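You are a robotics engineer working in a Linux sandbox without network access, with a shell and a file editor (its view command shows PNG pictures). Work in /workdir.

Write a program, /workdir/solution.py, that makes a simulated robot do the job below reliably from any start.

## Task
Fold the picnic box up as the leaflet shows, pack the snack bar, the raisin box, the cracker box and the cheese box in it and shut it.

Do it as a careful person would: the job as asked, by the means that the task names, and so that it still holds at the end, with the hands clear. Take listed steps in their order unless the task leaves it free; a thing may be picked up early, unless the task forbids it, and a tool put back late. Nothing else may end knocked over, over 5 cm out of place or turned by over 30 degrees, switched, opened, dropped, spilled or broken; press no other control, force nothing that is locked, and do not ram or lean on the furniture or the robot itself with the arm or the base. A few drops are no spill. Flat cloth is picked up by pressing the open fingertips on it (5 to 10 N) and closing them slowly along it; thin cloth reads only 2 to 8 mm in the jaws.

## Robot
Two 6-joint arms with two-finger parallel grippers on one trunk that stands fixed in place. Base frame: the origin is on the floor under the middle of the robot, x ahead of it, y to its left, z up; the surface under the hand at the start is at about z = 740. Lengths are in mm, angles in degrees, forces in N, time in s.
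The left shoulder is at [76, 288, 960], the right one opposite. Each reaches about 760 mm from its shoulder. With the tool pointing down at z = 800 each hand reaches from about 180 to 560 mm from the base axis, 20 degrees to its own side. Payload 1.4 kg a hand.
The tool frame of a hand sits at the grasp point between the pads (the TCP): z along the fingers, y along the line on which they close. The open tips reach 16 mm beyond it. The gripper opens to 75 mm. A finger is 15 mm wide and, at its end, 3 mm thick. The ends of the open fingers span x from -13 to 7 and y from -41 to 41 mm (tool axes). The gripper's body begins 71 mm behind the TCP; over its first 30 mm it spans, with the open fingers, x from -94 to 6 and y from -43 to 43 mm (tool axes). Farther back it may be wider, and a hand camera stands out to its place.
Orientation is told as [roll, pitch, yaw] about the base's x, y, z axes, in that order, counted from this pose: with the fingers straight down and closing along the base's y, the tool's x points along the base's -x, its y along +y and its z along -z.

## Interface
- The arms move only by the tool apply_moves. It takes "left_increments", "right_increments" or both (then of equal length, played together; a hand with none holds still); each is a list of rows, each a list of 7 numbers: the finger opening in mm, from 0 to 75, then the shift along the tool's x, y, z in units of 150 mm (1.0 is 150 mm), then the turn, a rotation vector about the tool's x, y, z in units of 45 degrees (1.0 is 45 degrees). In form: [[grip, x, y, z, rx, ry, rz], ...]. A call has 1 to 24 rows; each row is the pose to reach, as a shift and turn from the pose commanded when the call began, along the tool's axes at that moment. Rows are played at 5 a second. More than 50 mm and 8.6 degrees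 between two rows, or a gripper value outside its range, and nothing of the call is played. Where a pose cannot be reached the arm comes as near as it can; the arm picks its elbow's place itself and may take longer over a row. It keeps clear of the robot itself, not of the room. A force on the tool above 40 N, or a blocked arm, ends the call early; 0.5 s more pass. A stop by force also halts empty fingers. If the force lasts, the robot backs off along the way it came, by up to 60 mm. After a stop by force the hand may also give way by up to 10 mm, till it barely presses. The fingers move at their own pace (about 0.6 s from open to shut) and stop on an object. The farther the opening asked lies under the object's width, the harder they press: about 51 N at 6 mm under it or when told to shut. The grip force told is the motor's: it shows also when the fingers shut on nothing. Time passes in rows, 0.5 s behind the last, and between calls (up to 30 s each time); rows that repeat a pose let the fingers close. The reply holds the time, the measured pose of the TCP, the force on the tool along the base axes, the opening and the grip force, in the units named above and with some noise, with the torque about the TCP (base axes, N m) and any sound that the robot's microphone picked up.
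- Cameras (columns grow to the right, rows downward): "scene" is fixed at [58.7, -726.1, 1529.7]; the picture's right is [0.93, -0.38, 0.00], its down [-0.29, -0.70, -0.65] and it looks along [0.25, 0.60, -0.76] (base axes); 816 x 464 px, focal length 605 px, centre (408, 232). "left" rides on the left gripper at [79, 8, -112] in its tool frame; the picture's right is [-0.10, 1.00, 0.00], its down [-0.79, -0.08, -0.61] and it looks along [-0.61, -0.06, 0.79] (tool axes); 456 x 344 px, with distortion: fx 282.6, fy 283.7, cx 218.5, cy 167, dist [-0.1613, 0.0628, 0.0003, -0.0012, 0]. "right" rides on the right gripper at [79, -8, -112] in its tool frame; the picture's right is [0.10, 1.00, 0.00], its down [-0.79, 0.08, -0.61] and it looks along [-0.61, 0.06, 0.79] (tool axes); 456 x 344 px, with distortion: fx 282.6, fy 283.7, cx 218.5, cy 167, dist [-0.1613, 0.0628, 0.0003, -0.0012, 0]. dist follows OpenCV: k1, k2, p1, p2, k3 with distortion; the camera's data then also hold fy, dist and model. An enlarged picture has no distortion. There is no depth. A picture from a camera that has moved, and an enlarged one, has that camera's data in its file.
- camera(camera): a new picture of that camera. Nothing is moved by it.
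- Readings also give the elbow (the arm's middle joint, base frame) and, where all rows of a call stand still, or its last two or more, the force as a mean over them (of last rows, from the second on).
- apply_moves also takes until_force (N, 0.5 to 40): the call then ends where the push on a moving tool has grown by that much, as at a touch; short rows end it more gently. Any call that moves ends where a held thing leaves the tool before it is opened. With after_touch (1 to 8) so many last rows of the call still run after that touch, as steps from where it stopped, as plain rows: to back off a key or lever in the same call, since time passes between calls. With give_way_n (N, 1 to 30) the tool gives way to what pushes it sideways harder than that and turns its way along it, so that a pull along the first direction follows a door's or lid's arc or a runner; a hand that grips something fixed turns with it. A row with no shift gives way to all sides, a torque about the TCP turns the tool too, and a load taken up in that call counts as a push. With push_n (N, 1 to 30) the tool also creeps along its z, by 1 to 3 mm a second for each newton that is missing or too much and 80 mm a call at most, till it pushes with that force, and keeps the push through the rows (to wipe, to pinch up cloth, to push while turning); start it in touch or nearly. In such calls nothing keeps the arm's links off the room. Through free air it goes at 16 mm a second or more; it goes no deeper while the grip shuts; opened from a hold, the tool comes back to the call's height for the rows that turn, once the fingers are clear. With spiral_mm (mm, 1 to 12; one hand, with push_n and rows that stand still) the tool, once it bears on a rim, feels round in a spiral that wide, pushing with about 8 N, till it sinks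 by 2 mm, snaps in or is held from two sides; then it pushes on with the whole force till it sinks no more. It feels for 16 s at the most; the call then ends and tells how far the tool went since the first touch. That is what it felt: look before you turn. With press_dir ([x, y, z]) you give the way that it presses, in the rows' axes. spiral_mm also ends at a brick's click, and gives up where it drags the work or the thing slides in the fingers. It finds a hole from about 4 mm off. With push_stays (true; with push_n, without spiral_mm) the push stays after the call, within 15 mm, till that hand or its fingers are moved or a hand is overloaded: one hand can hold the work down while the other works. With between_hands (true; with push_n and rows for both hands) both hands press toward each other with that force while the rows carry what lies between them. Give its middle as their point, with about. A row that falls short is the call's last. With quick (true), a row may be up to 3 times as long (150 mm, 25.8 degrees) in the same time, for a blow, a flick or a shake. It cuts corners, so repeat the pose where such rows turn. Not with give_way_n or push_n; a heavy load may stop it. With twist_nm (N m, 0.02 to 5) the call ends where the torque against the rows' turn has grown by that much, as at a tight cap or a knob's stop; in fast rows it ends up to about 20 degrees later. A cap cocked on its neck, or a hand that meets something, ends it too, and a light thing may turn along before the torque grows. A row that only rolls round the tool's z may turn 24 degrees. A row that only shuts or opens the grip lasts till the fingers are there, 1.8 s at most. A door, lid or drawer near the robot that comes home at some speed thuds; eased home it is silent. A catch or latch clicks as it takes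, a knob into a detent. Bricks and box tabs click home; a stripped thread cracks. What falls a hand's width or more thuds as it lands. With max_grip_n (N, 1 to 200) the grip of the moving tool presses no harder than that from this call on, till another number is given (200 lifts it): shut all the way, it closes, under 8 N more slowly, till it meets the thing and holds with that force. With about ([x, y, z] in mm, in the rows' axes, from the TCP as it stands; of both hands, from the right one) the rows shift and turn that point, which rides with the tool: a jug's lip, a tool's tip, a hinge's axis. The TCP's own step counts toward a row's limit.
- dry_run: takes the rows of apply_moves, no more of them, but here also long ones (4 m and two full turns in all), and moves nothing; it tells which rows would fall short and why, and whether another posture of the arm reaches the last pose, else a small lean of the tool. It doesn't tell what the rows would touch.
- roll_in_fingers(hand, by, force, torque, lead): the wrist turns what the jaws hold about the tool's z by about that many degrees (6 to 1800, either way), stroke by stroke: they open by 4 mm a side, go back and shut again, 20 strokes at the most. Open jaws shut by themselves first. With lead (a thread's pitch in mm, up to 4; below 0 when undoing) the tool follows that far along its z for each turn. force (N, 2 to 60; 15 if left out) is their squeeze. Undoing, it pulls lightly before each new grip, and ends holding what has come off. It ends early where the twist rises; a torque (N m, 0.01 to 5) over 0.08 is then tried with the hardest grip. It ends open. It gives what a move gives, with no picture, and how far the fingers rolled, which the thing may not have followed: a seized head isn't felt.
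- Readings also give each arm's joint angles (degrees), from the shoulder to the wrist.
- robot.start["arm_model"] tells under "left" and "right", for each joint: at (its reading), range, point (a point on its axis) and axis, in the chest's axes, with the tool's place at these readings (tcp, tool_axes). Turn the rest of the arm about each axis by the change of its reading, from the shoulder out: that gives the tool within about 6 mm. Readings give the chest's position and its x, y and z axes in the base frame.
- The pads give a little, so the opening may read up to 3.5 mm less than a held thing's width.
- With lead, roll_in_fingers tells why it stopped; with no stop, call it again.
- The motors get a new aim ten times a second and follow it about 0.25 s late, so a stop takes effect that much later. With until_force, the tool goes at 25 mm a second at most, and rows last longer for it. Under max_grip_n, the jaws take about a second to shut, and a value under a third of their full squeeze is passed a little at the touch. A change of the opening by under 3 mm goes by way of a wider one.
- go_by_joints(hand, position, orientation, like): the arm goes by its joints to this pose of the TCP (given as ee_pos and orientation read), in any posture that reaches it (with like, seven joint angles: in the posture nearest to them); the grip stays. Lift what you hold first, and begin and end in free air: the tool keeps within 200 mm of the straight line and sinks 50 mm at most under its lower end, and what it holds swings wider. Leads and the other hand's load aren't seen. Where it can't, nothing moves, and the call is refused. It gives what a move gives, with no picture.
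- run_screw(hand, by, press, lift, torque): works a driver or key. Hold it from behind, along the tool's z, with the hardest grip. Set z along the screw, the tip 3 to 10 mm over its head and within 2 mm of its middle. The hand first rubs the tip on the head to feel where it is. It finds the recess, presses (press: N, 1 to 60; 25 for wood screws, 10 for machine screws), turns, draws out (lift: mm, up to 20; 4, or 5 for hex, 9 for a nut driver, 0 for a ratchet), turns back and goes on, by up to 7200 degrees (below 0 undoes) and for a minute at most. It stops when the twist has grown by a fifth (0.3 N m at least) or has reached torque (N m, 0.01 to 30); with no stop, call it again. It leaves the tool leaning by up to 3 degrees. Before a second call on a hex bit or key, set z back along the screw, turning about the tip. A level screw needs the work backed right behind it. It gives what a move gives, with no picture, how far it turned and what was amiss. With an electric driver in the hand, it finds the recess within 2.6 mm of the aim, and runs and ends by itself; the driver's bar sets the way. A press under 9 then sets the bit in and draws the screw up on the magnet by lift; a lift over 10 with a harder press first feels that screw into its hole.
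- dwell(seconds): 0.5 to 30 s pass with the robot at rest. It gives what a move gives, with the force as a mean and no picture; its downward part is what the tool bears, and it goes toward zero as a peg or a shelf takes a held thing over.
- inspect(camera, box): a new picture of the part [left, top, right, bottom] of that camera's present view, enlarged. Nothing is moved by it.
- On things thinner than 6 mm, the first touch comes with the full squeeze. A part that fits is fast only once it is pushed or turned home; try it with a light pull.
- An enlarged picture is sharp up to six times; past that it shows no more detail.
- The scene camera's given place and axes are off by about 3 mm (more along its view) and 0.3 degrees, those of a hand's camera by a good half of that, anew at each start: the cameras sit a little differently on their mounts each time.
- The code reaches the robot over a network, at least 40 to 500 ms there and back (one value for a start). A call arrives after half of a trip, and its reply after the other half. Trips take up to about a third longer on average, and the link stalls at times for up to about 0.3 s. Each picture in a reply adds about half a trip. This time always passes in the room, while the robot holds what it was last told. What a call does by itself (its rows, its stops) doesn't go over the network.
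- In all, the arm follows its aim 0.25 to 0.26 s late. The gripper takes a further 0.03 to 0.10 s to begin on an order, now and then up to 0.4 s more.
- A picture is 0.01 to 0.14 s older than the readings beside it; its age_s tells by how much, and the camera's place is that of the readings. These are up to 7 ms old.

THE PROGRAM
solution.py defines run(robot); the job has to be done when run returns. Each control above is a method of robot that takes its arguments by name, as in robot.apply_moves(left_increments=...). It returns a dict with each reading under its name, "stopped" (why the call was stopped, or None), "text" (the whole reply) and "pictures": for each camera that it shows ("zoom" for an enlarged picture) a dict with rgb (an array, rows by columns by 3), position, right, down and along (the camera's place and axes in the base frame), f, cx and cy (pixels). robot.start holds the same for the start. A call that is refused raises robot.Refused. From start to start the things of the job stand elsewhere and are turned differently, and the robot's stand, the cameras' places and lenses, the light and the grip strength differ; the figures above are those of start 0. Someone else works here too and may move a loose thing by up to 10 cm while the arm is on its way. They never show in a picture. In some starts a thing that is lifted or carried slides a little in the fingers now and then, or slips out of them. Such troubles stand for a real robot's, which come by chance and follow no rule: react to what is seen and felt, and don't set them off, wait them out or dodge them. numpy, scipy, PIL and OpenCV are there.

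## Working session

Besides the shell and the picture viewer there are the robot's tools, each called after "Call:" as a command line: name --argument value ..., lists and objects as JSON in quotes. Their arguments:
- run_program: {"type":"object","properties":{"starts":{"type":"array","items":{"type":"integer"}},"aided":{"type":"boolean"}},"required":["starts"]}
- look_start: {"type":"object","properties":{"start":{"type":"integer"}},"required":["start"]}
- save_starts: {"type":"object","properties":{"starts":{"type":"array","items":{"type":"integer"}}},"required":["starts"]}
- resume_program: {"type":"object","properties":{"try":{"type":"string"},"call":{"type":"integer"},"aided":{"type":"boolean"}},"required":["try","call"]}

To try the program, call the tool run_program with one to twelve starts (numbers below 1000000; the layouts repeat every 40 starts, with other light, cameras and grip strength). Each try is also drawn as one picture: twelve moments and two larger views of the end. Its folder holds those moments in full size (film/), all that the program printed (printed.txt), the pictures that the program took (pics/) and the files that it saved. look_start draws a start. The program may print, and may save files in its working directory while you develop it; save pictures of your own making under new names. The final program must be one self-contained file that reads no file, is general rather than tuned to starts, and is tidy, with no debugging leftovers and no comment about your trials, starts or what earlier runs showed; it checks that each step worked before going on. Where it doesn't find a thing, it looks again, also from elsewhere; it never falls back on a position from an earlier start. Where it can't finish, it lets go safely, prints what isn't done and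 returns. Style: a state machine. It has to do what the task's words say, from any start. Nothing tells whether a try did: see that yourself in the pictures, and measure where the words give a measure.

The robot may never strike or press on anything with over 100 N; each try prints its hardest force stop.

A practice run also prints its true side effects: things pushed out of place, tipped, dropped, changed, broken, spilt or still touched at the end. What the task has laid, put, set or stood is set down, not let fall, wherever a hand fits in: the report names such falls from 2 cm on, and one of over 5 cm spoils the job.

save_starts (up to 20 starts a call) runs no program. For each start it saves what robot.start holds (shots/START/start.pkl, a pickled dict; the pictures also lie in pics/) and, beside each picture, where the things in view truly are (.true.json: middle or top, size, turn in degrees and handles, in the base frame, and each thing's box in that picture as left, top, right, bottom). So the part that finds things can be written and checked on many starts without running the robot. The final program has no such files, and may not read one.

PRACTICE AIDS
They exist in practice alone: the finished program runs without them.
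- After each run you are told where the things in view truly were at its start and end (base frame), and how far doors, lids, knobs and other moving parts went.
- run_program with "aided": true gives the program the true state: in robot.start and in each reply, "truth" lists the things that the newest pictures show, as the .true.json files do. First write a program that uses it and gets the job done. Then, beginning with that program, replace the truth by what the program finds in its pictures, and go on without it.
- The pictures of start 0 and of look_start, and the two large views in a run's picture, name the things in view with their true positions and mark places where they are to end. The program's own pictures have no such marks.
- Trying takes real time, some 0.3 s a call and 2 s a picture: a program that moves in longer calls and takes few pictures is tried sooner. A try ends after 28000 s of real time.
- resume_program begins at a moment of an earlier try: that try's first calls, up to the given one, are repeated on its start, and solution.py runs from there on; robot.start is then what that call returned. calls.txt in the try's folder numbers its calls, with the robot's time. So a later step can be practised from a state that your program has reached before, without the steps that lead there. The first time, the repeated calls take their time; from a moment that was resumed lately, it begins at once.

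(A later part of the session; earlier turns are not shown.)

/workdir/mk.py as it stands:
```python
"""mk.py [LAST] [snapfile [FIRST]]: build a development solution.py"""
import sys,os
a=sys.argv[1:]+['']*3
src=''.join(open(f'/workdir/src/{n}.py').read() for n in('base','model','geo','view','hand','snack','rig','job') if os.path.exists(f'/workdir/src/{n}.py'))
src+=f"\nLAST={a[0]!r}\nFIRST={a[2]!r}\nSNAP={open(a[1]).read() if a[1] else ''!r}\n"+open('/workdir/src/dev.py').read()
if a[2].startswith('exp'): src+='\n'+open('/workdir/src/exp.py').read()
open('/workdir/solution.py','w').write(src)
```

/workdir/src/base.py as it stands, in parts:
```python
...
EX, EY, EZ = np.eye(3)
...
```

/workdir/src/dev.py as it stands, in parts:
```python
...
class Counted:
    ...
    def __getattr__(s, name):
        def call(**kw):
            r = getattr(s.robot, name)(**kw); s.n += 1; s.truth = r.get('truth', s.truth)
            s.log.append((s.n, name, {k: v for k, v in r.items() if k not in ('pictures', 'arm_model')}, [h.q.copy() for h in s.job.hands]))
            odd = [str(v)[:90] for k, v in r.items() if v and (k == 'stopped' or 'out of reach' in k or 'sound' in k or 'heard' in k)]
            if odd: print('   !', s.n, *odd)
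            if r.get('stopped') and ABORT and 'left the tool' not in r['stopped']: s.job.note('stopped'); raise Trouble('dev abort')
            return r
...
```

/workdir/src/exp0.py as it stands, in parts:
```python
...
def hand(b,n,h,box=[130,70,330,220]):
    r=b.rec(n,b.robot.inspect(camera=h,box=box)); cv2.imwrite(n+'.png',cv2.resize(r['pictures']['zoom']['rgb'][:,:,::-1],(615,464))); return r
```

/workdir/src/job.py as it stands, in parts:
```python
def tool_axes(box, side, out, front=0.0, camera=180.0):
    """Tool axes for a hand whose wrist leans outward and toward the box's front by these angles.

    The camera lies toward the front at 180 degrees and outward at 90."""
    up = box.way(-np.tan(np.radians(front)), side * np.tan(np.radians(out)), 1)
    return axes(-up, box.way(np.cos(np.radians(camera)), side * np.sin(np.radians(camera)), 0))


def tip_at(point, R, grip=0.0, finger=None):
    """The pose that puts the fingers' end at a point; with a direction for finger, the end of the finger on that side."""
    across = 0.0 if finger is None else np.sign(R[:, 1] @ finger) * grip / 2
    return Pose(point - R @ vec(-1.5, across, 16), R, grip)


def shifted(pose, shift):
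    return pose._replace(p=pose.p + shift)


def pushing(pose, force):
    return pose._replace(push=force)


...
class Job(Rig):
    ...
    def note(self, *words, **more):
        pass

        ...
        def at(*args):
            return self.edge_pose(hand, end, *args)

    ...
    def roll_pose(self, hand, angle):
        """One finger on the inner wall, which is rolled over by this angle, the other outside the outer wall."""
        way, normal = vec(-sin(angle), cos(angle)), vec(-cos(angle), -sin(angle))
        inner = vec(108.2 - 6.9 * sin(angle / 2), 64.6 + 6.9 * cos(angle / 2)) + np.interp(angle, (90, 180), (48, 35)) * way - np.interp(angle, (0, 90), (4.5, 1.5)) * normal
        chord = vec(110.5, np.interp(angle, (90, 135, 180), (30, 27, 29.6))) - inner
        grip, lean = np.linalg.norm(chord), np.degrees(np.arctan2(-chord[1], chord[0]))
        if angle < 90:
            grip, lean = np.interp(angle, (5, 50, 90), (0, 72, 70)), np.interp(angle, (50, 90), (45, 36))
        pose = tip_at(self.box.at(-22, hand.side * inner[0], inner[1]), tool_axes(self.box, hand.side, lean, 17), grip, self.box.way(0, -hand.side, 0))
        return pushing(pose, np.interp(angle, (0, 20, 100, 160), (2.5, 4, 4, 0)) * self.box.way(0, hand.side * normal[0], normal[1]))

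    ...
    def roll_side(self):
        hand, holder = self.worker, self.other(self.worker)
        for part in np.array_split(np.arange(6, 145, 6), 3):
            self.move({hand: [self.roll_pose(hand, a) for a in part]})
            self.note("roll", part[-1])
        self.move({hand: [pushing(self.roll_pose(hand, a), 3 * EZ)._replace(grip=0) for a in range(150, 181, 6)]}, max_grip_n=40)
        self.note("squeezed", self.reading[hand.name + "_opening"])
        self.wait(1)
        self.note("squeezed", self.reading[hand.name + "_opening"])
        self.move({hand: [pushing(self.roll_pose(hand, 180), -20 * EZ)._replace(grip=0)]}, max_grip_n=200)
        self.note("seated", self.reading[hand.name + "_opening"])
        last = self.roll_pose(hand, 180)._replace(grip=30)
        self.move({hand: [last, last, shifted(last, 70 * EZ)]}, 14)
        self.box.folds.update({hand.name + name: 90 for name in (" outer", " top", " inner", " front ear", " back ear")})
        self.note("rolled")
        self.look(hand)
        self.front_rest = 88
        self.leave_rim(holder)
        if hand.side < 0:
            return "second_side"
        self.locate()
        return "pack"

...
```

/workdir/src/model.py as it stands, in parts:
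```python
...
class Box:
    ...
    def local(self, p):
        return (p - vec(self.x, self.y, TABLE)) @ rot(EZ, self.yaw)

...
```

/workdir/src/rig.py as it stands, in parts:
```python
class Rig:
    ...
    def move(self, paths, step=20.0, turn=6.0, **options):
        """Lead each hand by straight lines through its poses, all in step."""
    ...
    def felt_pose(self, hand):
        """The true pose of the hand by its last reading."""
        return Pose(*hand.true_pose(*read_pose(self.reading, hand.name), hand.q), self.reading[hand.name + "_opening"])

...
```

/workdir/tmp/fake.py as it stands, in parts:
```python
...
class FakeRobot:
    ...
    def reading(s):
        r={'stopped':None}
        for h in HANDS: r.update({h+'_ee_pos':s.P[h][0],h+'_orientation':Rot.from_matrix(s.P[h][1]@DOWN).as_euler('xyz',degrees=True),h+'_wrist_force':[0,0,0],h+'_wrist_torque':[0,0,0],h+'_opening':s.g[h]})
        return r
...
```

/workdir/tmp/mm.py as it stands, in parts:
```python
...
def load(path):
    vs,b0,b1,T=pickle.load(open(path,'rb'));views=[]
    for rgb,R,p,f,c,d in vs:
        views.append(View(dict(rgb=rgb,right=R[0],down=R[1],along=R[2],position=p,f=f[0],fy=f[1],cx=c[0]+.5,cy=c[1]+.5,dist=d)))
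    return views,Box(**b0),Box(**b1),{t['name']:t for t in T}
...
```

```bash
cd /workdir/src; cat view.py; cat exp.py; ls ../runs | tail -8; ls ../runs/049_start36 ../runs/049_start36/film | head -60
```

```text
def chroma(rgb):
    r, g, b = cv2.GaussianBlur(rgb.astype(np.float32), (0, 0), 0.7).transpose(2, 0, 1)
    return np.log((r + 6) / (b + 6)), np.log((g + 6) / (r + 6)), (r + g + b) / 3, (r + g) / 2 - b


def colour_cast(rgb):
    """How far a camera's picture of the blue table is off its plain colour; None if it shows too little of it."""
    warm, green, light, _ = chroma(rgb)
    blue = (green - warm > 0.14) & (light > 40)
    if blue.mean() < 0.05:
        return None
    return np.median(warm[blue]) + 0.25, np.median(green[blue]) - 0.15


class View:
    """One picture with its camera; R takes the base frame to the camera's axes."""

    def __init__(self, picture, cast=None):
        self.rgb = picture["rgb"]
        self.R = Rot.from_matrix([picture["right"], picture["down"], picture["along"]]).as_matrix()
        self.p = np.array(picture["position"], float)
        self.f = vec(picture["f"], picture.get("fy", picture["f"]))
        self.centre = vec(picture["cx"], picture["cy"]) - 0.5
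        self.dist = np.array(picture.get("dist", np.zeros(5)), float)
        self.size = vec(*self.rgb.shape[1::-1])
        cast = cast or colour_cast(self.rgb) or (0, 0)
        warm, green, self.light, self.yellow = chroma(self.rgb)
        self.warm, self.green = warm - cast[0], green - cast[1]
        self.card = ((self.warm > 0.65) & (self.green > -0.45) & (self.green < -0.08)).astype(np.float32)
        self.table = ((self.green - self.warm > 0.2) & (self.warm > -0.6) & (self.green < 0.32)).astype(np.float32)

    def project(self, points, R=None, p=None):
        """Pixels of these points, and which of them lie in the picture."""
        c = (points - (self.p if p is None else p)) @ (self.R if R is None else R).T
        xy = c[:, :2] / np.maximum(c[:, 2:], 1.0)
        r2 = (xy * xy).sum(1, keepdims=True)
        k1, k2, p1, p2, _ = self.dist
        near = np.minimum(r2, 2.0)
        swirl = 2 * xy[:, :1] * xy[:, 1:] * vec(p1, p2) + (near + 2 * xy * xy) * vec(p2, p1)
        px = (xy * (1 + k1 * near + k2 * near * near) + swirl) * self.f + self.centre
        return px, (c[:, 2] > 20) & (r2[:, 0] < 2) & (px > 2).all(1) & (px < self.size - 3).all(1)

    def rays(self, px):
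        K = np.array([[self.f[0], 0, self.centre[0]], [0, self.f[1], self.centre[1]], [0, 0, 1]])
        xy = cv2.undistortPoints(np.asarray(px, float).reshape(-1, 1, 2), K, self.dist).reshape(-1, 2)
        return np.c_[xy, np.ones(len(xy))] @ self.R

    def on_level(self, px, z):
        d = self.rays(px)
        return self.p + d * ((z - self.p[2]) / d[:, 2:])


def sample(image, px):
    px = px.astype(np.float32)
    if px.ndim == 2:
        return image[tuple(np.clip(np.round(px[:, ::-1]).astype(int), 0, np.array(image.shape[:2]) - 1).T)]
    return cv2.remap(image, px[..., 0], px[..., 1], cv2.INTER_LINEAR, borderMode=cv2.BORDER_REPLICATE)


def depth_to_card(origin, points, Rs, ts, skip=None):
    """For the ray to each point, the share of its length at which it first meets a panel."""
    first = np.full(len(points), np.inf)
    for i, name in enumerate(NAMES):
        o, d = (origin - ts[i]) @ Rs[i], (points - origin) @ Rs[i]
        k = (BOARD / 2 - o[2]) / np.where(np.abs(d[:, 2]) < 1e-6, 1e-6, d[:, 2])
        hit = (k > 0) & within(PANELS[name][3], o[:2] + k[:, None] * d[:, :2], 0.5)
        if skip is not None:
            hit &= skip != i
        first = np.where(hit, np.minimum(first, k), first)
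    return first


def find_edges(view, box, reach, R=None, p=None):
    """Look for the box's outline within reach (mm) of where it is expected: panels, flat points, pixels, normals."""
    eye = view.p if p is None else p
    Rs, ts = box.frames()
    Rp, tp = Rs[EDGE_PANEL], ts[EDGE_PANEL]
    above = np.einsum("ij,ij->i", eye - tp, Rp[:, :, 2]) - BOARD / 2
    flat = np.c_[EDGE_AT, np.where(above > 0, BOARD, 0.0)]
    points = np.einsum("nij,nj->ni", Rp, flat) + tp
    out = np.einsum("nij,nj->ni", Rp[:, :, :2], EDGE_NORMAL)
    px, seen = view.project(points, R, p)
    far = np.linalg.norm(points - eye, axis=1)
    along = view.project(points + np.cross(Rp[:, :, 2], out), R, p)[0] - px
    normal = np.c_[along[:, 1], -along[:, 0]] / (np.linalg.norm(along, axis=1)[:, None] + 1e-9)
    across = ((view.project(points + out, R, p)[0] - px) * normal).sum(1)
    normal *= np.sign(across)[:, None]
    scale = view.f[0] / far
    seen &= np.abs(across) > 0.2 * scale
    seen &= depth_to_card(eye, points, Rs, ts, EDGE_PANEL) > 1 - 4 / far
    seen &= np.isinf(depth_to_card(eye, points + 6 * out, Rs, ts))
    i = np.flatnonzero(seen)
    if len(i) == 0:
        return i, flat[i], px[i], normal[i], scale[i]
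    span = np.clip(reach * scale[i], 2.5, 60)[:, None]
    steps = np.arange(-int(span.max()) - 2, int(span.max()) + 3, 1.0)
    line = px[i, None] + normal[i, None] * steps[:, None]
    drop = sample(view.yellow, line - 0.7 * normal[i, None]) - sample(view.yellow, line + 0.7 * normal[i, None])
    beyond = line + normal[i, None] * (3 + 2.2 * scale[i, None, None])
    good = (sample(view.card, line - 2.5 * normal[i, None]) > 0.5) & (sample(view.table, beyond) > 0.5)
    score = np.where(good & (np.abs(steps) <= span), drop * np.exp(-0.5 * (steps / span) ** 2), 0)
    k = np.clip(score.argmax(1), 1, len(steps) - 2)
    a, b, c = (drop[np.arange(len(i)), k + j] for j in (-1, 0, 1))
    shift = steps[k] + np.clip(0.5 * (a - c) / np.minimum(a - 2 * b + c, -1e-3), -1, 1)
    found = score.max(1) > 7
    i, shift = i[found], shift[found]
    return EDGE_PANEL[i], flat[i], px[i] + normal[i] * shift[:, None], normal[i], scale[i]


def edge_errors(view, edges, frames, R=None, p=None):
    """How far the outline lies from the edges found, in units of what is to be expected."""
    panel, flat, px, normal, scale = edges
    points = np.einsum("nij,nj->ni", frames[0][panel], flat) + frames[1][panel]
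    return ((view.project(points, R, p)[0] - px) * normal).sum(1) / np.hypot(0.5, 0.5 * scale)


def settle(errors, x, spread, soft=1.5, rounds=3):
    """Robust least squares of errors(x), with x held to zero by its spread; also gives the weight of the result."""
    for _ in range(rounds):
        e = errors(x)
        J = np.column_stack([(errors(x + d) - e) / 1e-3 for d in np.eye(len(x)) * 1e-3])
        w = 1 / (1 + (e / soft) ** 2)
        weight = J.T @ (J * w[:, None]) + np.diag(1 / spread ** 2)
        x = x - np.linalg.solve(weight, J.T @ (w * e) + x / spread ** 2)
    return x, weight


def agreement(view, box):
    """Card minus table inside the box's outline, counted in pixels."""
    mask = np.zeros(view.card.shape, np.uint8)
    for R, t, name in zip(*box.frames(), NAMES):
        corners = PANELS[name][3]
        rim = np.linspace(corners, np.roll(corners, -1, 0), 3, endpoint=False).transpose(1, 0, 2).reshape(-1, 2)
        px = view.project(np.c_[rim, np.full(len(rim), BOARD / 2)] @ R.T + t)[0]
        cv2.fillPoly(mask, [np.round(np.clip(px, -2000, 3000)).astype(np.int32)], 1)
    inside = mask > 0
    return view.card[inside].sum() - view.table[inside].sum()


def search_box(views, box, reach, turn):
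    """The pose within this reach and turn of the given one that best fits the pictures, roughly, and how well."""
    Rs, ts = Box(0, 0, 0, box.folds).frames()
    inner = np.einsum("nij,nj->ni", Rs[EDGE_PANEL, :, :2], EDGE_AT - 9 * EDGE_NORMAL) + ts[EDGE_PANEL]
    outer = np.einsum("nij,nj->ni", Rs[EDGE_PANEL, :, :2], EDGE_AT + 9 * EDGE_NORMAL) + ts[EDGE_PANEL]
    best, step = box.copy(), max(reach / 14, 4.0)
    while True:
        shifts = np.arange(-reach, reach + 0.1, step)
        shifts = np.array([(x, y, 0) for x in shifts for y in shifts]) + vec(best.x, best.y, 0)
        clear = [np.isinf(depth_to_card(v.p, outer @ rot(EZ, best.yaw).T + vec(best.x, best.y, 0), *best.frames())) for v in views]
        found = []
        for yaw in best.yaw + np.linspace(-turn, turn, 2 * int(np.ceil(turn * 3 / step)) + 1):
            score = np.zeros(len(shifts))
            for view, free in zip(views, clear):
                for points, sign in ((inner[::3], 1), (outer[free][::3], -1)):
                    px, seen = view.project((points @ rot(EZ, yaw).T + shifts[:, None]).reshape(-1, 3))
                    score += sign * (seen * sample(view.card - view.table, px)).reshape(len(shifts), -1).sum(1)
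            found.append((score.max(), *shifts[score.argmax(), :2], yaw))
        score, best.x, best.y, best.yaw = max(found)
        if step <= 4:
            return best, score
        reach, turn, step = 1.5 * step, step / 2, max(step / 3, 4.0)


def moved_camera(view, x):
    """The camera's axes and place after a shift and a turn (degrees) about a point before it."""
    turn = expm(np.radians(x[3:]))
    pivot = view.p + 150 * view.R[2]
    return view.R @ turn.T, pivot + x[:3] + turn @ (view.p - pivot)


def place_camera(view, box, spread):
    """Where a camera truly is, from the box's outline: its shift and turn, and the weight of that; None if it is not seen."""
    x, frames = np.zeros(6), box.frames()
    for reach in (36, 24, 12, 6, 3, 2):
        edges = find_edges(view, box, reach, *moved_camera(view, x))
        if len(edges[0]) < 35:
            return None
        x, weight = settle(lambda y: edge_errors(view, edges, frames, *moved_camera(view, y)), x, spread, max(1.5, reach / 2))
    if np.median(np.abs(edge_errors(view, edges, frames, *moved_camera(view, x)))) > 0.8:
        return None
    return x, weight


def fit_box(views, box, folds=(), reach=12.0, slack=15.0):
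    """Fit the box's pose and these folds to its edges; gives the box, what is uncertain of each, and the edges that agree."""
    spread = np.r_[slack, slack, slack / 3, np.full(len(folds), 12.0), np.tile([0.3, 0.3, 1.0, 0.3, 0.3, 0.3], len(views))]
    n = 3 + len(folds)

    def posed(x):
        new = Box(box.x + x[0], box.y + x[1], box.yaw + x[2], box.folds)
        new.folds.update({name: box.folds.get(name, 0.0) + d for name, d in zip(folds, x[3:])})
        return new, [moved_camera(v, y) for v, y in zip(views, x[n:].reshape(-1, 6))]

    def errors(x):
        new, cameras = posed(x)
        frames = new.frames()
        return np.concatenate([edge_errors(v, e, frames, *c) for v, e, c in zip(views, edges, cameras)])

    x = np.zeros(len(spread))
    for r in (reach, reach * 0.6, reach * 0.3, 2):
        new, cameras = posed(x)
        edges = [find_edges(v, new, max(r, 2), *c) for v, c in zip(views, cameras)]
        x, weight = settle(errors, x, spread, max(1.5, r / 2))
    doubt = np.sqrt(np.diag(np.linalg.inv(weight)))
    return posed(x)[0], dict(zip(("x", "y", "yaw", *folds), doubt)), int((np.abs(errors(x)) < 2).sum())
def edge(self, hand, flap, lean, lift, gap=0.0, z=0.0, push=0.0, down=0.0):
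    u, hinge, length = {"front ear": (-92, 105, 62.2), "back ear": (90, 105, 62.2), "outer": (0, 108.2, 130.8)}[flap]
    v = hinge + np.sqrt(length ** 2 - lift ** 2)
    pose = tip_at(self.box.at(u, hand.side * (v + gap), lift + z + 0.8), tool_axes(self.box, hand.side, lean), 66.0, self.box.way(0, hand.side, 0))
    return pushing(pose, self.box.way(0, -hand.side * push, -lift / length * push - down))
def pry2(self, hand, flap, lean, force, down, dz, top, touch=True):
    at = lambda *a: edge(self, hand, flap, lean, *a)
    self.move({hand: [at(0, 18, 30), at(0, 8, 7)]}, 10)
    self.true_up(hand)
    if touch: self.touch(hand, at(0, 8))
    self.move({hand: [at(0, 8, 0, 0, 4), at(0, 0, 0, 7, 5), at(0, 0, 0, 7, 5), at(0, 0, 0, force, down), at(0, 0, 0, force, down)]}, 3)
    self.note("in", lean, force, down, dz)
    self.move({hand: [at(0, 0, 0, force, d) for d in np.arange(down - 3, 1, -3)] + [at(z, 0, 0, force, 0) for z in np.linspace(0, top * .55, int(top * .55 / dz))[1:]]})
    self.note("half")
    self.move({hand: [at(z, 0, 0, force, -1) for z in np.arange(top * .55, top + 1, dz)]})
    self.note("top")
    self.move({hand: [at(top), at(top, 18), at(max(35, 0.7 * top), 22)]}, 9)
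    self.look(hand); self.note("rest")
def exp(self):
    for hand, vs in ((self.hands[0], (("back ear", 6, 10, 14, 2.5, 46), ("front ear", 2, 10, 14, 2.5, 46), ("outer", 5, 8, 13, 4, 75))), (self.hands[1], (("back ear", 2, 10, 14, 2.5, 46), ("front ear", 6, 10, 14, 2.5, 46), ("outer", 10, 8, 13, 4, 75)))):
        self.worker = hand
        self.hold(self.other(hand), (0, 15, 60, 18, 0), self.edge_pose(hand, "back ear", 0, 18, 35))
        self.measure([self.look(hand)])
        for v in vs:
            self.travel({hand: edge(self, hand, v[0], v[1], 0, 18, 35)})
            pry2(self, hand, *v)
        self.let_go(self.other(hand))
    return 'done'
Dev.exp = exp
042_start36
043_start36
044_start36
045_start36
046_start36
047_start36
048_start36
049_start36
../runs/049_start36:
calls.txt
film
film.png
log.pkl
m168.pkl
m192.pkl
m213.pkl
pics
printed.txt
snap_done_251.txt
snap_first_side_166.txt
snap_pack_213.txt
snap_roll_side_175.txt
snap_roll_side_199.txt
snap_second_side_186.txt
solution.py
z168a.png
z192a.png
z213a.png
z213b.png

../runs/049_start36/film:
00_76s.png
01_95s.png
02_119s.png
03_146s.png
04_175s.png
05_207s.png
06_234s.png
07_277s.png
08_328s.png
09_386s.png
10_432s.png
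11_492s.png
```

```bash
cd /workdir; cat runs/049_start36/printed.txt | cut -c1-260; cat tmp/fake.py
```

```text
== first_side 166 t 328.4
168 measure 34 est 407.6 -6.8 -2.7 {} sd [1.5, 1.2, 0.3] | 407 -2 -3 LFE88 fr84 LBE75 ba80 RFE89 RBE83
169 lifted tip [-21, -258, 8] d [1, 0, 1] a 0 F [-2, 1, 2] H -1 | 407 -3 -2 tilt 12 LFE88 fr72 LBE75 RFE89 ba80 RBE83
170 in tip [-19, -227, 19] d [3, -1, -3] a 1 F [2, -2, -1] H 0 | 407 2 -2 tilt 11 RI3 LFE88 RT3 fr74 RO6 LBE75 RFE89 RBE83 ba80
171 under tip [-20, -226, 26] d [2, -1, -2] a 0 F [2, -3, -3] H 17 | 410 -2 -2 RI6 LFE88 RT7 fr84 RO11 LBE75 RFE89 RBE83 ba80
171 follow [407.5, -4.8, -2.3] tip [-20, -226, 26] d [2, -1, -2] a 0 F [2, -3, -3] H 17 | 410 -2 -2 RI6 LFE88 RT7 fr84 RO11 LBE75 RFE89 RBE83 ba80
173 half tip [-22, -173, 87] d [0, 3, 1] a 0 F [5, -3, -1] H 12 | 410 -2 -2 RI7 LFE88 RT8 fr84 RO51 RFE89 RBE83 LBE75 ba80
174 follow [407.8, -4.4, -2.3] tip [-23, -111, 109] d [-1, 1, -1] a 0 F [0, -2, 0] H 13 | 410 -2 -2 RI6 LFE88 RT7 fr84 RFE89 RO86 RBE89 LBE75 ba80
175 upright tip [-23, -111, 110] d [-1, 1, 1] a 0 F [3, 0, 1] H 13 | 410 -2 -2 RI6 LFE88 RT6 fr87 RFE89 RO87 RBE89 LBE75 ba80
== roll_side 175 t 343.4
176 roll 48 tip [-24, -93, 82] d [-2, 3, 1] a 0 F [0, 0, 3] H 13 | 410 -2 -2 RI13 RT34 LFE88 RFE90 RO90 fr87 RBE92 LBE75 ba80
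177 roll 96 tip [-24, -87, 45] d [-2, -4, -3] a 0 F [-2, -1, 1] H 14 | 410 -2 -2 RFE90 RT76 RI21 RO90 LFE88 RBE96 fr88 LBE75 ba82
178 roll 144 tip [-23, -96, 30] d [-1, -2, -1] a 0 F [-4, -2, 1] H 14 | 411 -2 -2 RFE89 RI62 RO88 RT82 LFE88 RBE89 fr88 LBE75 ba84
179 squeezed 8.7 tip [-22, -106, 31] d [0, -1, 2] a 0 F [-2, -3, 1] H 14 | 411 -2 -1 RFE90 RI110 RO90 RT70 LFE88 RBE90 fr88 LBE75
180 squeezed 8.7 tip [-22, -106, 31] d [0, -1, 2] a 0 F [-1, -3, 1] H 12 | 411 -2 -1 RFE90 RI110 RO90 RT70 LFE88 RBE90 fr88 LBE75
181 seated 8.6 tip [-25, -110, 26] d [-3, -5, -3] a 1 F [-3, -2, 26] H 13 | 411 -2 -1 RFE90 RI110 RO90 RT70 LFE88 RBE90 fr87 LBE75
182 rolled tip [-23, -105, 98] d [-1, 1, -1] a 0 F [4, 2, -1] H 13 | 411 -2 -1 LFE88 RT69 fr88 RFE90 RI109 RO90 RBE90 LBE75
== second_side 186 t 361.8
190 rim 2.5 tip [-68, -58, 38] d [0, 0, -1] a 0 F [0, 0, 13] H 0 | 411 -3 -2 RFE89 fr87 RI73 RO78 RT47 RBE88 ba85 LFE88
192 measure 24 est 411.8 -8.2 -1.3 {} sd [1.8, 1.0, 0.4] | 411 -3 -2 RFE89 fr87 RI73 RO78 RT47 RBE88 ba85 LFE88
193 lifted tip [-22, 259, 8] d [0, 1, 0] a 0 F [0, 0, 1] H -2 | 411 -6 -1 tilt 10 RFE89 fr78 RI64 RO51 RT45 RBE83 ba84 LFE88
194 in tip [-21, 228, 20] d [1, 2, -2] a 0 F [4, 3, -4] H 0 | 412 -6 -1 tilt 10 RFE89 fr77 LT2 RI64 RO51 LO5 RT45 RBE83 LFE88 LBE75
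195 under tip [-21, 226, 27] d [1, 1, -1] a 0 F [1, 2, -2] H 12 | 413 -7 -1 LI5 RFE89 fr88 LT6 RI64 RO51 RT45 LO10 RBE83 LFE88 LBE75
195 follow [410.3, -9.6, -1.3] tip [-21, 226, 27] d [1, 1, -1] a 0 F [1, 2, -2] H 12 | 413 -7 -1 LI5 RFE89 fr88 LT6 RI64 RO51 RT45 LO10 RBE83 LFE88 LBE75
197 half tip [-22, 175, 88] d [0, 0, 1] a 0 F [3, 3, -1] H 12 | 413 -7 -1 LI8 RFE89 fr88 LT9 RI64 RO51 LO45 RT45 LFE88 RBE83 LBE77
198 follow [410.1, -9.9, -1.2] tip [-23, 113, 111] d [-1, 0, 1] a 0 F [1, 1, 0] H 11 | 413 -7 -1 LI6 RFE89 LT7 fr88 RI64 LFE89 LO82 RO51 RT45 LBE88
199 upright tip [-24, 112, 111] d [-2, -1, 1] a 0 F [1, 2, 0] H 15 | 413 -7 -1 LI6 RFE89 LT7 fr88 RI64 LFE89 LO82 RO51 RT45 LBE88
== roll_side 199 t 381.5
200 roll 48 tip [-22, 94, 82] d [0, -2, 1] a 0 F [0, 0, 3] H 14 | 413 -7 -1 LT28 LI14 RFE89 LFE90 fr88 LO90 RI64 LBE92 RO51 RT45 RBE83
201 roll 96 tip [-23, 84, 47] d [-1, 0, 0] a 0 F [-2, 0, 4] H 14 | 413 -7 -1 LFE89 LT72 LI22 LO88 RFE89 fr88 LBE94 RI64 RO51 RT45 RBE83
202 roll 144 tip [-21, 91, 33] d [1, -2, 2] a 1 F [-3, 0, 2] H 14 | 413 -7 -1 LFE89 LI78 LO88 LT65 RFE89 fr88 LBE89 RI64 RO51 RT45 RBE83
203 squeezed 8.7 tip [-21, 102, 32] d [1, -3, 2] a 1 F [-4, 1, 0] H 15 | 413 -7 -1 LFE90 LI114 LO90 LT66 RFE89 fr88 LBE90 RI64 RO51 RT45 RBE83
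204 squeezed 8.6 tip [-21, 102, 32] d [1, -3, 2] a 1 F [0, -2, 0] H 14 | 413 -7 -1 LFE90 LI115 LO90 LT65 RFE89 fr88 LBE90 RI64 RO51 RT45 RBE83
205 seated 8.6 tip [-25, 104, 27] d [-3, -1, -3] a 0 F [0, -1, 26] H 15 | 413 -7 -1 LFE90 LI115 LO90 LT65 RFE89 fr88 LBE90 RI64 RO51 RT45 RBE83
206 rolled tip [-24, 105, 99] d [-2, 0, -1] a 0 F [0, 0, -2] H 15 | 413 -7 -1 LI65 RFE89 fr88 LT36 LFE88 RI64 LO50 RO51 LBE82 RT45
213 measure 44 est 404.4 -7.4 -5.5 {} sd [0.6, 0.8, 0.2] | 416 -9 1 RI63 LI65 LT36 RT44 RFE89 LFE88 RO45 LO50 RBE83
== pack 213 t 402.4
snacks {'chee': (505, -455, 164), 'rais': (503, 467, -165), 'crac': (393, -453, -15), 'snac': (381, 461, 45)}
215 pack snack bar 17.6 (180, 8, np.float64(0.0)) tip [-135, 455, 143] d [2, -1, -1] a 0 F [-4, -1, -1] H -1 | 416 -9 1 RT44 RI63 LT36 RO45 RFE89 LI65 LO50 RBE83 LFE88
219 picked snack bar (180, 8, np.float64(0.0)) 33.2 tip [-67, 467, 3] d [-1, 0, 0] a 0 F [0, 1, 0] H 0 | 416 -9 1 RT44 LT36 LO50 RI63 RO45 LI65 RFE89 LFE88 LBE81
222 placed 33.2 tip [-27, -4, 7] d [0, -1, 2] a 0 F [0, 0, 3] H 0 | 416 -9 1 fr72 LFE88 ba83 RFE89 LO50 LBE81 LI65 RBE83 LT36 RO45
224 pack cracker box 16.7 (180, 40, np.float64(7.8)) tip [-27, -2, 114] d [0, 1, -2] a 0 F [0, 0, 0] H 0 | 416 -9 1 fr72 LI65 LFE88 ba83 RFE89 LBE81 RI63 LO50 LT36
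228 picked cracker box (180, 40, np.float64(7.8)) 21.5 tip [33, -445, 25] d [0, 0, -1] a 0 F [0, 0, 0] H 0 | 416 -9 1 RT44 RO45 RI63 RFE89 RBE83 LT36 LI65 LO50 LFE88
231 placed 21.5 tip [24, 1, 28] d [-1, 1, 0] a 0 F [-2, -2, 3] H 0 | 416 -9 1 ba83 fr72 LBE81 LFE88 RBE83 RFE89 LI65 LO50 RI63
233 pack cheese box 16.1 (0, 40, np.float64(6.8999999999999995)) tip [24, 1, 136] d [-1, 1, -2] a 0 F [0, 0, 0] H 0 | 416 -9 1 ba83 LI65 fr72 RI63 LFE88 LBE81
237 picked cheese box (0, 40, np.float64(6.8999999999999995)) 19.8 tip [145, -436, 19] d [0, 1, -1] a 0 F [0, 0, 0] H 0 | 416 -9 1 RT44 RO45 RI63 RBE83 RFE89 LT36 LI65 LO50 LFE88
240 placed 19.8 tip [25, -52, 22] d [-1, 0, 0] a 0 F [0, 0, 0] H 0 | 416 -9 1 RBE83 RFE89 RO45 RI63 ba83 fr72 RT44 LFE88
242 pack raisin box 16.8 (0, 40, np.float64(6.3)) tip [26, -51, 132] d [0, 1, -1] a 0 F [0, 0, -3] H 0 | 416 -9 1 RI63 RFE89 RBE83 ba83 RT44 fr72 RO45
246 picked raisin box (0, 40, np.float64(6.3)) 18.6 tip [55, 484, 26] d [0, 1, 1] a 0 F [0, 0, 0] H 0 | 416 -9 1 RT44 LT36 RI63 RO45 LO50 RFE89 LI65 LBE81
249 placed 18.6 tip [28, 51, 30] d [2, -1, 2] a 0 F [0, 0, 3] H 0 | 416 -9 1 LBE80 LI75 LO45 LFE88 ba83 LT40 fr72 RBE83
== done 251 t 491.7
"""kinematic dry run: fake.py starts [first_state]"""
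import sys,os,pickle,json,time
exec(''.join(open(f'/workdir/src/{n}.py').read() for n in('base','model','geo','view','hand','snack','rig','job') if os.path.exists(f'/workdir/src/{n}.py')))
VERBOSE=os.environ.get('V')
sys.path.insert(0,'/workdir/tmp');from s1 import truth
class FakeRobot:
    class Refused(Exception): pass
    def __init__(s,S): s.start=S; s.t=0; s.P={h:read_pose(S,h) for h in HANDS}; s.n=0; s.g={h:75. for h in HANDS}
    def reading(s):
        r={'stopped':None}
        for h in HANDS: r.update({h+'_ee_pos':s.P[h][0],h+'_orientation':Rot.from_matrix(s.P[h][1]@DOWN).as_euler('xyz',degrees=True),h+'_wrist_force':[0,0,0],h+'_wrist_torque':[0,0,0],h+'_opening':s.g[h]})
        return r
    def apply_moves(s,**k):
        for h in HANDS:
            rows=k.get(h+'_increments')
            if rows:
                p0,R0=s.P[h];a=(p0,R0);n=len(rows);assert n<=24
                for r in rows:
                    b=(p0+R0@np.array(r[1:4])*150,R0@expm(np.radians(np.array(r[4:])*45)));assert np.linalg.norm(b[0]-a[0])<50 and np.degrees(np.linalg.norm(logm(a[1].T@b[1])))<8.6;a=b
                s.P[h]=a;s.g[h]=r[0]
        s.t+=n*.2+.8;s.n+=1;return s.reading()
    def dwell(s,seconds): s.t+=seconds+.3;return s.reading()
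class Fake(Job):
    def look(s,h,true=True): s.pics+=1;return None
    def measure(s,*a,**k): pass
    def note(s,*a,**k):
        if a[0] in('park','pack') and (a[2]<8 or VERBOSE): print('    ',a[0],a[1],round(a[2],1),*[np.round(x).astype(int) for x in a[3:]])
    def zoom(s,*a): pass
    def find_snacks(s):
        if not s.snacks: s.snacks={n:Snack(n,*t['centre'][:2],t['yaw']) for n,t in s.T.items() if n in SNACKS}
    def tipshot(s,*a): pass
    def touch(s,h,p): s.move({h:[p]})
    def locate(s,*f): pass
    def force(s,h): return -h.pose().push
    def play(s,rows,**o):
        n=max(len(r) for r in rows.values())
        for i in range(0,n,2):
            st={h:(rows[h][min(i,len(rows[h])-1)] if h in rows else (h.q,h.grip)) for h in s.hands}
            for h in rows:
                q,g=st[h];ob=s.other(h).balls(*st[s.other(h)]);r=s.room(h,q,g,ob);b=h.balls(q,g)
                c=card_gaps(b,s.box);s.hit|={h.name[0]+':'+NAMES[j]+'%d'%(c[j]//3*3) for j in np.flatnonzero(c<0) if NAMES[j] in('lid','tuck','back','left wing','right wing')}
                s.low=np.minimum(s.low,[r[2],min(r[3]+30,gap(b[:17],ob),gap(b,ob[:17])),(b[:33,2]-b[:33,3]).min()-740,r[5]]);s.lim=np.minimum(s.lim,np.minimum(q-h.arm.lo,h.arm.hi-q))
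        return super().play(rows,**o)
def make(k):
    S=pickle.load(open(f'/workdir/shots/{k}/start.pkl','rb'));T=truth(k)
    J=Fake(FakeRobot(S));b=T['picnic box'];J.box=Box(b['centre'][0],b['centre'][1],b['yaw']+90);J.pics=0;J.T=T
    for h in J.hands:
        def wrap(h=h,f=h.command):
            def c(p,R,q):
                o=f(p,R,q)
                if q is not h.arm.q0: J.miss=max(J.miss,o[3])
                return o
            h.command=c
        wrap()
    J.worker=J.hands[int(J.box.y<0)];J.low=np.full(4,999.);J.lim=np.full(6,999.);J.miss=0;J.hit=set()
    return J
def go(J,state,last='done',show=True):
    while state not in(last,'done'):
        J.low=np.full(4,999.);J.lim=np.full(6,999.);J.miss=0;J.hit=set();t=J.robot.t;c=time.time()
        try: nxt=getattr(J,state)()
        except Trouble as e: nxt='done';print('  TROUBLE',state,e)
        bad=J.low[0]<42 or J.low[1]<55 or J.low[2]<6 or J.low[3]<15 or J.miss>6
        if show or bad: print(f'  {state:14s} t{J.robot.t-t:4.0f} cpu{time.time()-c:3.0f} stand/arm/table/leaf',J.low.round().astype(int),'lim',J.lim.round().astype(int),'miss',round(J.miss,1),'BAD' if bad else '',*sorted(J.hit))
        state=nxt
if __name__=='__main__':
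    for k in eval(sys.argv[1]):
        J=make(k);print(k,round(J.box.x),round(J.box.y),round(J.box.yaw));go(J,sys.argv[2],sys.argv[3] if len(sys.argv)>3 else 'done',len(eval(sys.argv[1]))<4)
```

```bash
cd /workdir; python3 - <<'E'
import pickle
L=pickle.load(open('runs/049_start36/log.pkl','rb'))
for n,name,r,q in L:
    if n in (181,182,183,184,185,186): 
        T={t['name']:t for t in r.get('truth',[])}
        print(n,name,r.get('time_s'),[ (k[11:],round(t['now'],1)) for k,t in T.items() if 'now' in t and 'right' in k])
    if n==181: print(r['text'][:1500]); print(r.keys())
E
ls tmp/*.png | head -30
```

```text
181 apply_moves 355.6 [('right front ear', 89.8), ('right inner wall', 109.8), ('right outer wall', 90.2), ('right wall top', 70.2), ('right back ear', 89.8), ('right lid wing', 0.0)]
time_s: 355.6
left_ee_pos: [349.0, 76.1, 787.3]
left_orientation: [2.3, -25.6, -95.8]
left_wrist_force: [-1.1, 1.5, 13.6]
left_wrist_torque: [0.06, -0.09, 0.05]
left_opening: 2.5
left_finger_force: 56.9
left_joint angles: [33.8, 26.4, 0.0, 119.4, 19.5, 68.8, -58.6]
left_elbow: [174.0, 224.2, 1197.1]
right_ee_pos: [371.0, -103.6, 782.5]
right_orientation: [2.3, -16.9, -0.4]
right_wrist_force: [-3.4, -2.0, 26.2]
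right_wrist_torque: [-0.09, -0.22, 0.06]
right_opening: 8.6
right_finger_force: 36.6
right_joint angles: [31.9, 29.1, 0.0, 115.5, 19.8, 97.0, 31.1]
right_elbow: [185.9, -221.2, 1191.0]
right joints allow a turn about the tool's z of: [80.0, -160.0]
chest position: [-0.5, 0.2, 960.0]
chest axes: [[1.0, 0.0, 0.0006], [0.0, 1.0, -0.0001], [-0.0006, 0.0001, 1.0]]
dict_keys(['stopped', 'text', 'time_s', 'left_ee_pos', 'left_orientation', 'left_wrist_force', 'left_wrist_torque', 'left_opening', 'left_finger_force', 'left_joint angles', 'left_elbow', 'right_ee_pos', 'right_orientation', 'right_wrist_force', 'right_wrist_torque', 'right_opening', 'right_finger_force', 'right_joint angles', 'right_elbow', "right joints allow a turn about the tool's z of", 'chest position', 'chest axes', 'truth'])
182 apply_moves 358.2 [('right wall top', 69.4), ('right front ear', 89.6), ('right inner wall', 109.2), ('right outer wall', 89.9), ('right back ear', 89.6), ('right lid wing', 0.0)]
183 camera None [('right wall top', 69.4), ('right front ear', 89.6), ('right inner wall', 109.2), ('right outer wall', 89.9), ('right back ear', 89.6), ('right lid wing', 0.0)]
184 apply_moves 359.4 [('right wall top', 69.4), ('right front ear', 89.6), ('right inner wall', 109.2), ('right outer wall', 89.9), ('right back ear', 89.6), ('right lid wing', 0.0)]
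185 apply_moves 360.5 [('right wall top', 69.4), ('right front ear', 89.6), ('right inner wall', 109.1), ('right outer wall', 89.9), ('right back ear', 89.6), ('right lid wing', 0.0)]
186 apply_moves 361.8 [('right wall top', 69.4), ('right front ear', 89.6), ('right inner wall', 109.1), ('right outer wall', 89.9), ('right back ear', 89.6), ('right lid wing', 0.0)]
tmp/m1.png
tmp/m2.png
```

```bash
cd /workdir; cp src/job.py tmp/job_049.py; python3 - <<'E'
s=open('src/job.py').read()
s=s.replace("np.interp(angle, (90, 180), (48, 35)) * way","np.interp(angle, (90, 180), (48, 52)) * way")
s=s.replace("np.interp(angle, (90, 135, 180), (30, 27, 29.6))","np.interp(angle, (90, 135, 160, 180), (30, 26, 16, 12.6))")
a=s.index("        self.move({hand: [pushing(self.roll_pose(hand, a), 3 * EZ)")
b=s.index("        self.box.folds.update({hand.name + name: 90")
s=s[:a]+'''        home = self.roll_pose(hand, 180)._replace(grip=0)
        self.move({hand: [self.roll_pose(hand, a) for a in (150, 156, 162)]})
        self.note("near")
        self.move({hand: [self.roll_pose(hand, a)._replace(grip=0) for a in (168, 174, 180, 180, 180, 180, 180)]}, max_grip_n=18)
        self.note("squeezed", self.reading[hand.name + "_opening"])
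        self.move({hand: [pushing(home, -6 * EZ)] * 4}, max_grip_n=5)
        self.note("eased", self.reading[hand.name + "_opening"])
        middle = self.felt_pose(hand)
        middle = self.box.local(middle.p + 16 * middle.R[:, 2])[1]
        self.move({hand: [pushing(home, -3 * EZ)._replace(grip=14)] * 2}, max_grip_n=200)
        self.note("opened", self.reading[hand.name + "_opening"])
        self.move({hand: [shifted(home._replace(grip=14), 66 * EZ)]}, 14)
        self.note("above")
        top = tip_at(self.box.at(-10, middle - 2 * hand.side, 67), tool_axes(self.box, hand.side, 0, 12))
        self.move({hand: [shifted(top, 10 * EZ)] * 2 + [top, pushing(top, -22 * EZ)]}, 5)
        self.note("pressed")
        self.move({hand: [top, shifted(top, 30 * EZ)]}, 14)
'''+s[b:]
open('src/job.py','w').write(s)
d=open('src/dev.py').read()
d=d.replace("            if odd: print","            odd += [l[:90] for l in r.get('text', '').splitlines() if re.search('click|thud|crack|sound', l)]\n            if odd: print")
open('src/dev.py','w').write(d)
E
V=1 python3 tmp/fake.py "[36]" square_up pack; python3 mk.py pack runs/048_start36/snap_first_side_166.txt
```

```text
36 418 38 -3
  square_up      t  12 cpu  1 stand/arm/table/leaf [ 75 118  70 500] lim [129  72  49   6  72  31] miss 0.0 
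  raise_back     t  21 cpu  1 stand/arm/table/leaf [ 94  56  66 500] lim [131  73  54  40  67  35] miss 0.0 
  crease_back    t  48 cpu  1 stand/arm/table/leaf [ 88 113  16 500] lim [119  55  26  25  24  20] miss 0.0  l:back-3 l:lid-6 r:right wing-12 r:right wing-3 r:right wing-6 r:right wing-9
  raise_front    t  20 cpu  1 stand/arm/table/leaf [158  90  42 500] lim [124  69  52  15  24  27] miss 0.0 
  crease_front   t  36 cpu  1 stand/arm/table/leaf [ 90 152   7 500] lim [126  51  25  11  28  20] miss 0.0 
  first_ears     t  42 cpu  1 stand/arm/table/leaf [ 47 101  40 500] lim [125  79  29  32  30  20] miss 0.0 
  second_ears    t  37 cpu  1 stand/arm/table/leaf [ 70 101  40 500] lim [132  79  37  47  33  20] miss 0.0 
  first_side     t  16 cpu  1 stand/arm/table/leaf [116 156  30 500] lim [131  63  43  34  36  27] miss 0.0 
  roll_side      t  24 cpu  0 stand/arm/table/leaf [ 85  76  89 500] lim [135  82  44  42  47  60] miss 0.0  r:lid-12 r:lid-3 r:lid-9 r:right wing-12 r:right wing-3 r:right wing-6 r:right wing-9 r:tuck-12 r:tuck-15 r:tuck-18 r:tuck-3 r:tuck-9
  second_side    t  21 cpu  1 stand/arm/table/leaf [100 157  30 500] lim [126  65  43  32  36  55] miss 0.0 
  roll_side      t  24 cpu  0 stand/arm/table/leaf [ 65  74  89 500] lim [132  87  39  45  45  64] miss 0.0  l:left wing-12 l:left wing-3 l:left wing-6 l:left wing-9 l:lid-12 l:lid-3 l:lid-9 l:tuck-12 l:tuck-15 l:tuck-18 l:tuck-6 l:tuck-9
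```

```bash
cd /workdir; sed -i 's/self.box.at(-10, middle - 2 \* hand.side, 67), tool_axes(self.box, hand.side, 0, 12)/self.box.at(-22, middle - 2 * hand.side, 67), tool_axes(self.box, hand.side, 0, 17)/' src/job.py; V=1 python3 tmp/fake.py "[36]" square_up pack | tail -4; python3 mk.py pack runs/048_start36/snap_first_side_166.txt
```

```text
  first_side     t  16 cpu  1 stand/arm/table/leaf [116 156  30 500] lim [131  63  43  34  36  27] miss 0.0 
  roll_side      t  24 cpu  0 stand/arm/table/leaf [ 85  76  89 500] lim [135  82  44  49  47  60] miss 0.0 
  second_side    t  21 cpu  1 stand/arm/table/leaf [100 157  30 500] lim [126  65  43  33  36  55] miss 0.0 
  roll_side      t  24 cpu  0 stand/arm/table/leaf [ 65  74  89 500] lim [132  87  39  52  45  64] miss 0.0 
```

Call:
run_program --starts '[]'

```text
refused: 1 to 12 whole numbers below 1000000
```

Call:
resume_program --try "048_start36" --call 166 --aided true

```text
start 36: the program ran to its end; ended at 413 s after 53 calls; force stops 0; side effects: none; picture: runs/050_start36/film.png
truly, at the start (base frame, mm): picnic box middle [418.0, 38.0, 741.0], turned -93.0 degrees; snack bar middle [623.0, 368.0, 750.0], turned 67.0 degrees; picnic box inside top [422.0, 38.0, 743.0], turned -93.0 degrees; raisin box middle [390.0, 379.0, 768.0], turned -180.0 degrees; cracker box middle [508.0, -349.0, 768.0], turned -51.0 degrees; cheese box middle [389.0, -328.0, 765.0], turned 152.0 degrees; picnic box left outer wall middle [425.0, 178.0, 741.0], turned to 0.0 degrees (shut 90.0, open 0.0); picnic box left wall top middle [427.0, 212.0, 741.0], turned to 0.0 degrees (shut 90.0, open 0.0); picnic box left front ear middle [328.0, 177.0, 741.0], turned to -0.0 degrees (shut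 90.0, open 0.0); picnic box left inner wall middle [429.0, 247.0, 741.0], turned to 0.0 degrees (shut 90.0, open 0.0); picnic box left back ear middle [522.0, 168.0, 741.0], turned to 0.0 degrees (shut 90.0, open 0.0); picnic box front wall middle [321.0, 43.0, 741.0], turned to 0.0 degrees (shut 90.0, open 0.0); picnic box right front ear middle [315.0, -92.0, 741.0], turned to -0.0 degrees (shut 90.0, open 0.0); picnic box back wall middle [516.0, 33.0, 741.0], turned to -0.0 degrees (shut 90.0, open 0.0); picnic box right outer wall middle [411.0, -102.0, 741.0], turned to 0.0 degrees (shut 90.0, open 0.0); picnic box right wall top middle [409.0, -137.0, 741.0], turned to 0.0 degrees (shut 90.0, open 0.0)
truly, at the end (base frame, mm): picnic box middle [421.0, -14.0, 741.0], turned -88.0 degrees; snack bar middle [381.0, 461.0, 750.0], turned 45.0 degrees; picnic box inside top [425.0, -14.0, 743.0], turned -88.0 degrees; raisin box middle [503.0, 467.0, 768.0], turned -165.0 degrees; cracker box middle [393.0, -453.0, 768.0], turned -15.0 degrees; cheese box middle [505.0, -455.0, 765.0], turned 164.0 degrees; picnic box right inner wall middle [425.0, -149.0, 812.0], turned to 56.9 degrees (shut 90.0, open 0.0); picnic box left inner wall middle [418.0, 109.0, 812.0], turned to 62.0 degrees (shut 90.0, open 0.0); picnic box left wall top middle [417.0, 135.0, 793.0], turned to 38.3 degrees (shut 90.0, open 0.0); picnic box right wall top middle [425.0, -170.0, 787.0], turned to 35.9 degrees (shut 90.0, open 0.0); picnic box right front ear middle [377.0, -121.0, 779.0], turned to 88.8 degrees (shut 90.0, open 0.0); picnic box left front ear middle [371.0, 91.0, 779.0], turned to 87.8 degrees (shut 90.0, open 0.0); picnic box right lid wing middle [503.0, -132.0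, 870.0], turned to 0.0 degrees (shut 90.0, open 0.0); picnic box left lid wing middle [496.0, 109.0, 870.0], turned to 0.0 degrees (shut 90.0, open 0.0); picnic box left outer wall middle [418.0, 115.0, 766.0], turned to 49.5 degrees (shut 90.0, open 0.0); picnic box right outer wall middle [425.0, -146.0, 762.0], turned to 41.3 degrees (shut 90.0, open 0.0)
truly, parts that move: picnic box left outer wall turns from 90 (shut) to 0 (open) degrees: 0 at the start, 0 to 90.4 on the way, 49.5 at the end; picnic box left wall top turns from 90 (shut) to 0 (open) degrees: 0 at the start, 0 to 73.1 on the way, 38.3 at the end; picnic box left front ear turns from 90 (shut) to 0 (open) degrees: -0 at the start, -0 to 90 on the way, 87.8 at the end; picnic box left inner wall turns from 90 (shut) to 0 (open) degrees: 0 at the start, 0 to 110.5 on the way, 62 at the end; picnic box left back ear turns from 90 (shut) to 0 (open) degrees: 0 at the start, 0 to 115.9 on the way, 82.9 at the end; picnic box front wall turns from 90 (shut) to 0 (open) degrees: 0 at the start, 0 to 87.8 on the way, 72.5 at the end; picnic box right front ear turns from 90 (shut) to 0 (open) degrees: -0 at the start, -0 to 95.7 on the way, 88.8 at the end; picnic box back wall turns from 90 (shut) to 0 (open) degrees: -0 at the start, -0 to 85 on the way, 82.5 at the end
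ifted tip [-21, 259, 8] d [1, 1, 0] a 0 F [0, 0, 1] H 0 | 415 -11 -1 tilt 9 RFE89 fr79 RI61 RO50 RT36 RBE83 ba82 LFE88
197 in tip [-21, 229, 20] d [1, 2, -2] a 0 F [2, 1, -1] H -1 | 415 -11 -1 tilt 9 RFE89 fr79 LT2 RI61 RO50 LO4 RT36 RBE83 LFE88 LBE75
198 under tip [-21, 227, 26] d [1, 2, -2] a 0 F [2, 1, -3] H 12 | 417 -11 -1 LI5 RFE89 fr88 LT5 RI61 RO50 RT36 LO9 RBE83 LFE88 LBE75
198 follow [414.9, -13.1, -1.1] tip [-21, 227, 26] d [1, 2, -2] a 0 F [2, 1, -3] H 12 | 417 -11 -1 LI5 RFE89 fr88 LT5 RI61 RO50 RT36 LO9 RBE83 LFE88 LBE75
200 half tip [-21, 175, 88] d [1, 0, 1] a 0 F [3, 0, -2] H 12 | 417 -11 -1 LI8 RFE89 fr88 LT9 RI61 RO50 LO45 LFE88 RT36 RBE83 LBE77
201 follow [414.8, -13.5, -1.1] tip [-23, 111, 111] d [-1, -2, 1] a 0 F [2, 1, -1] H 12 | 417 -11 -1 LI6 RFE89 LT7 fr88 LFE89 LO82 RI61 RO50 RT36 LBE88
202 upright tip [-23, 111, 110] d [-1, -1, 1] a 0 F [2, 1, -1] H 12 | 417 -11 -1 LI6 RFE89 LT7 fr88 LFE89 LO82 RI61 RO50 RT36 LBE88
== roll_side 202 t 386.4
203 roll 48 tip [-23, 95, 82] d [-1, -1, 1] a 0 F [0, 1, 3] H 11 | 417 -11 -1 LT27 LI14 RFE89 LFE90 fr88 LO90 LBE92 RI61 RO50 RT36 RBE83
204 roll 96 tip [-23, 82, 48] d [-1, -1, 0] a 0 F [-1, 1, 2] H 13 | 417 -11 -1 LFE90 LT73 LI20 LO89 RFE89 fr88 LBE96 RI61 RO50 RT36 RBE83
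205 roll 144 tip [-21, 88, 25] d [1, -3, 1] a 1 F [-2, 0, 2] H 13 | 417 -11 -1 LFE89 LI75 LO88 LT70 RFE89 fr88 LBE89 RI61 RO50 RT36 RBE83
206 near tip [-21, 93, 18] d [1, -5, 2] a 1 F [-3, 1, 3] H 13 | 418 -11 -1 LFE90 LI93 LO89 LT69 RFE89 fr88 LBE89 RI61 RO50 RT36 RBE83
207 squeezed 8.9 tip [-20, 101, 15] d [2, -4, 2] a 1 F [1, -4, 3] H 11 | 418 -11 -1 LFE90 LO90 LI110 LT70 RFE89 fr88 LBE90 RI61 RO50 RT36 RBE83
208 eased 8.9 tip [-20, 101, 13] d [2, -4, 1] a 1 F [0, -1, 13] H 11 | 418 -11 -1 LFE90 LO90 LI110 LT70 RFE89 fr88 LBE90 RI61 RO50 RT36 RBE83
209 opened 14.1 tip [-21, 102, 12] d [1, -3, -1] a 1 F [-2, 0, 1] H 12 | 418 -11 -1 LFE90 LO90 LI110 LT68 RFE89 fr88 LBE90 RI61 RO50 RT36 RBE83
210 above tip [-23, 105, 78] d [-1, 0, -1] a 0 F [2, -2, 0] H 10 | 417 -10 -1 LI65 LT40 RFE89 LFE88 fr87 LO62 LBE84 RI60 RO50 RT36 RBE83
211 pressed tip [-24, 84, 60] d [-2, -16, -7] a 4 F [0, -4, 19] H 12 | 417 -10 -1 LI74 LT40 LFE88 RFE89 fr87 LO74 LBE116 RI60 RO50 RT36 RBE85
212 rolled tip [-23, 99, 95] d [-1, 0, -2] a 0 F [-3, 2, 0] H 11 | 417 -10 -1 LI62 RFE89 fr87 LFE88 LT38 LO50 RI60 RO50 LBE84 RT36
219 measure 35 est 415.5 -18.1 -0.5 {} sd [1.1, 0.7, 0.4] | 421 -14 2 RI57 LI62 LT38 RT36 RFE89 LFE88 LO50 RO41
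== pack 219 t 412.7
```

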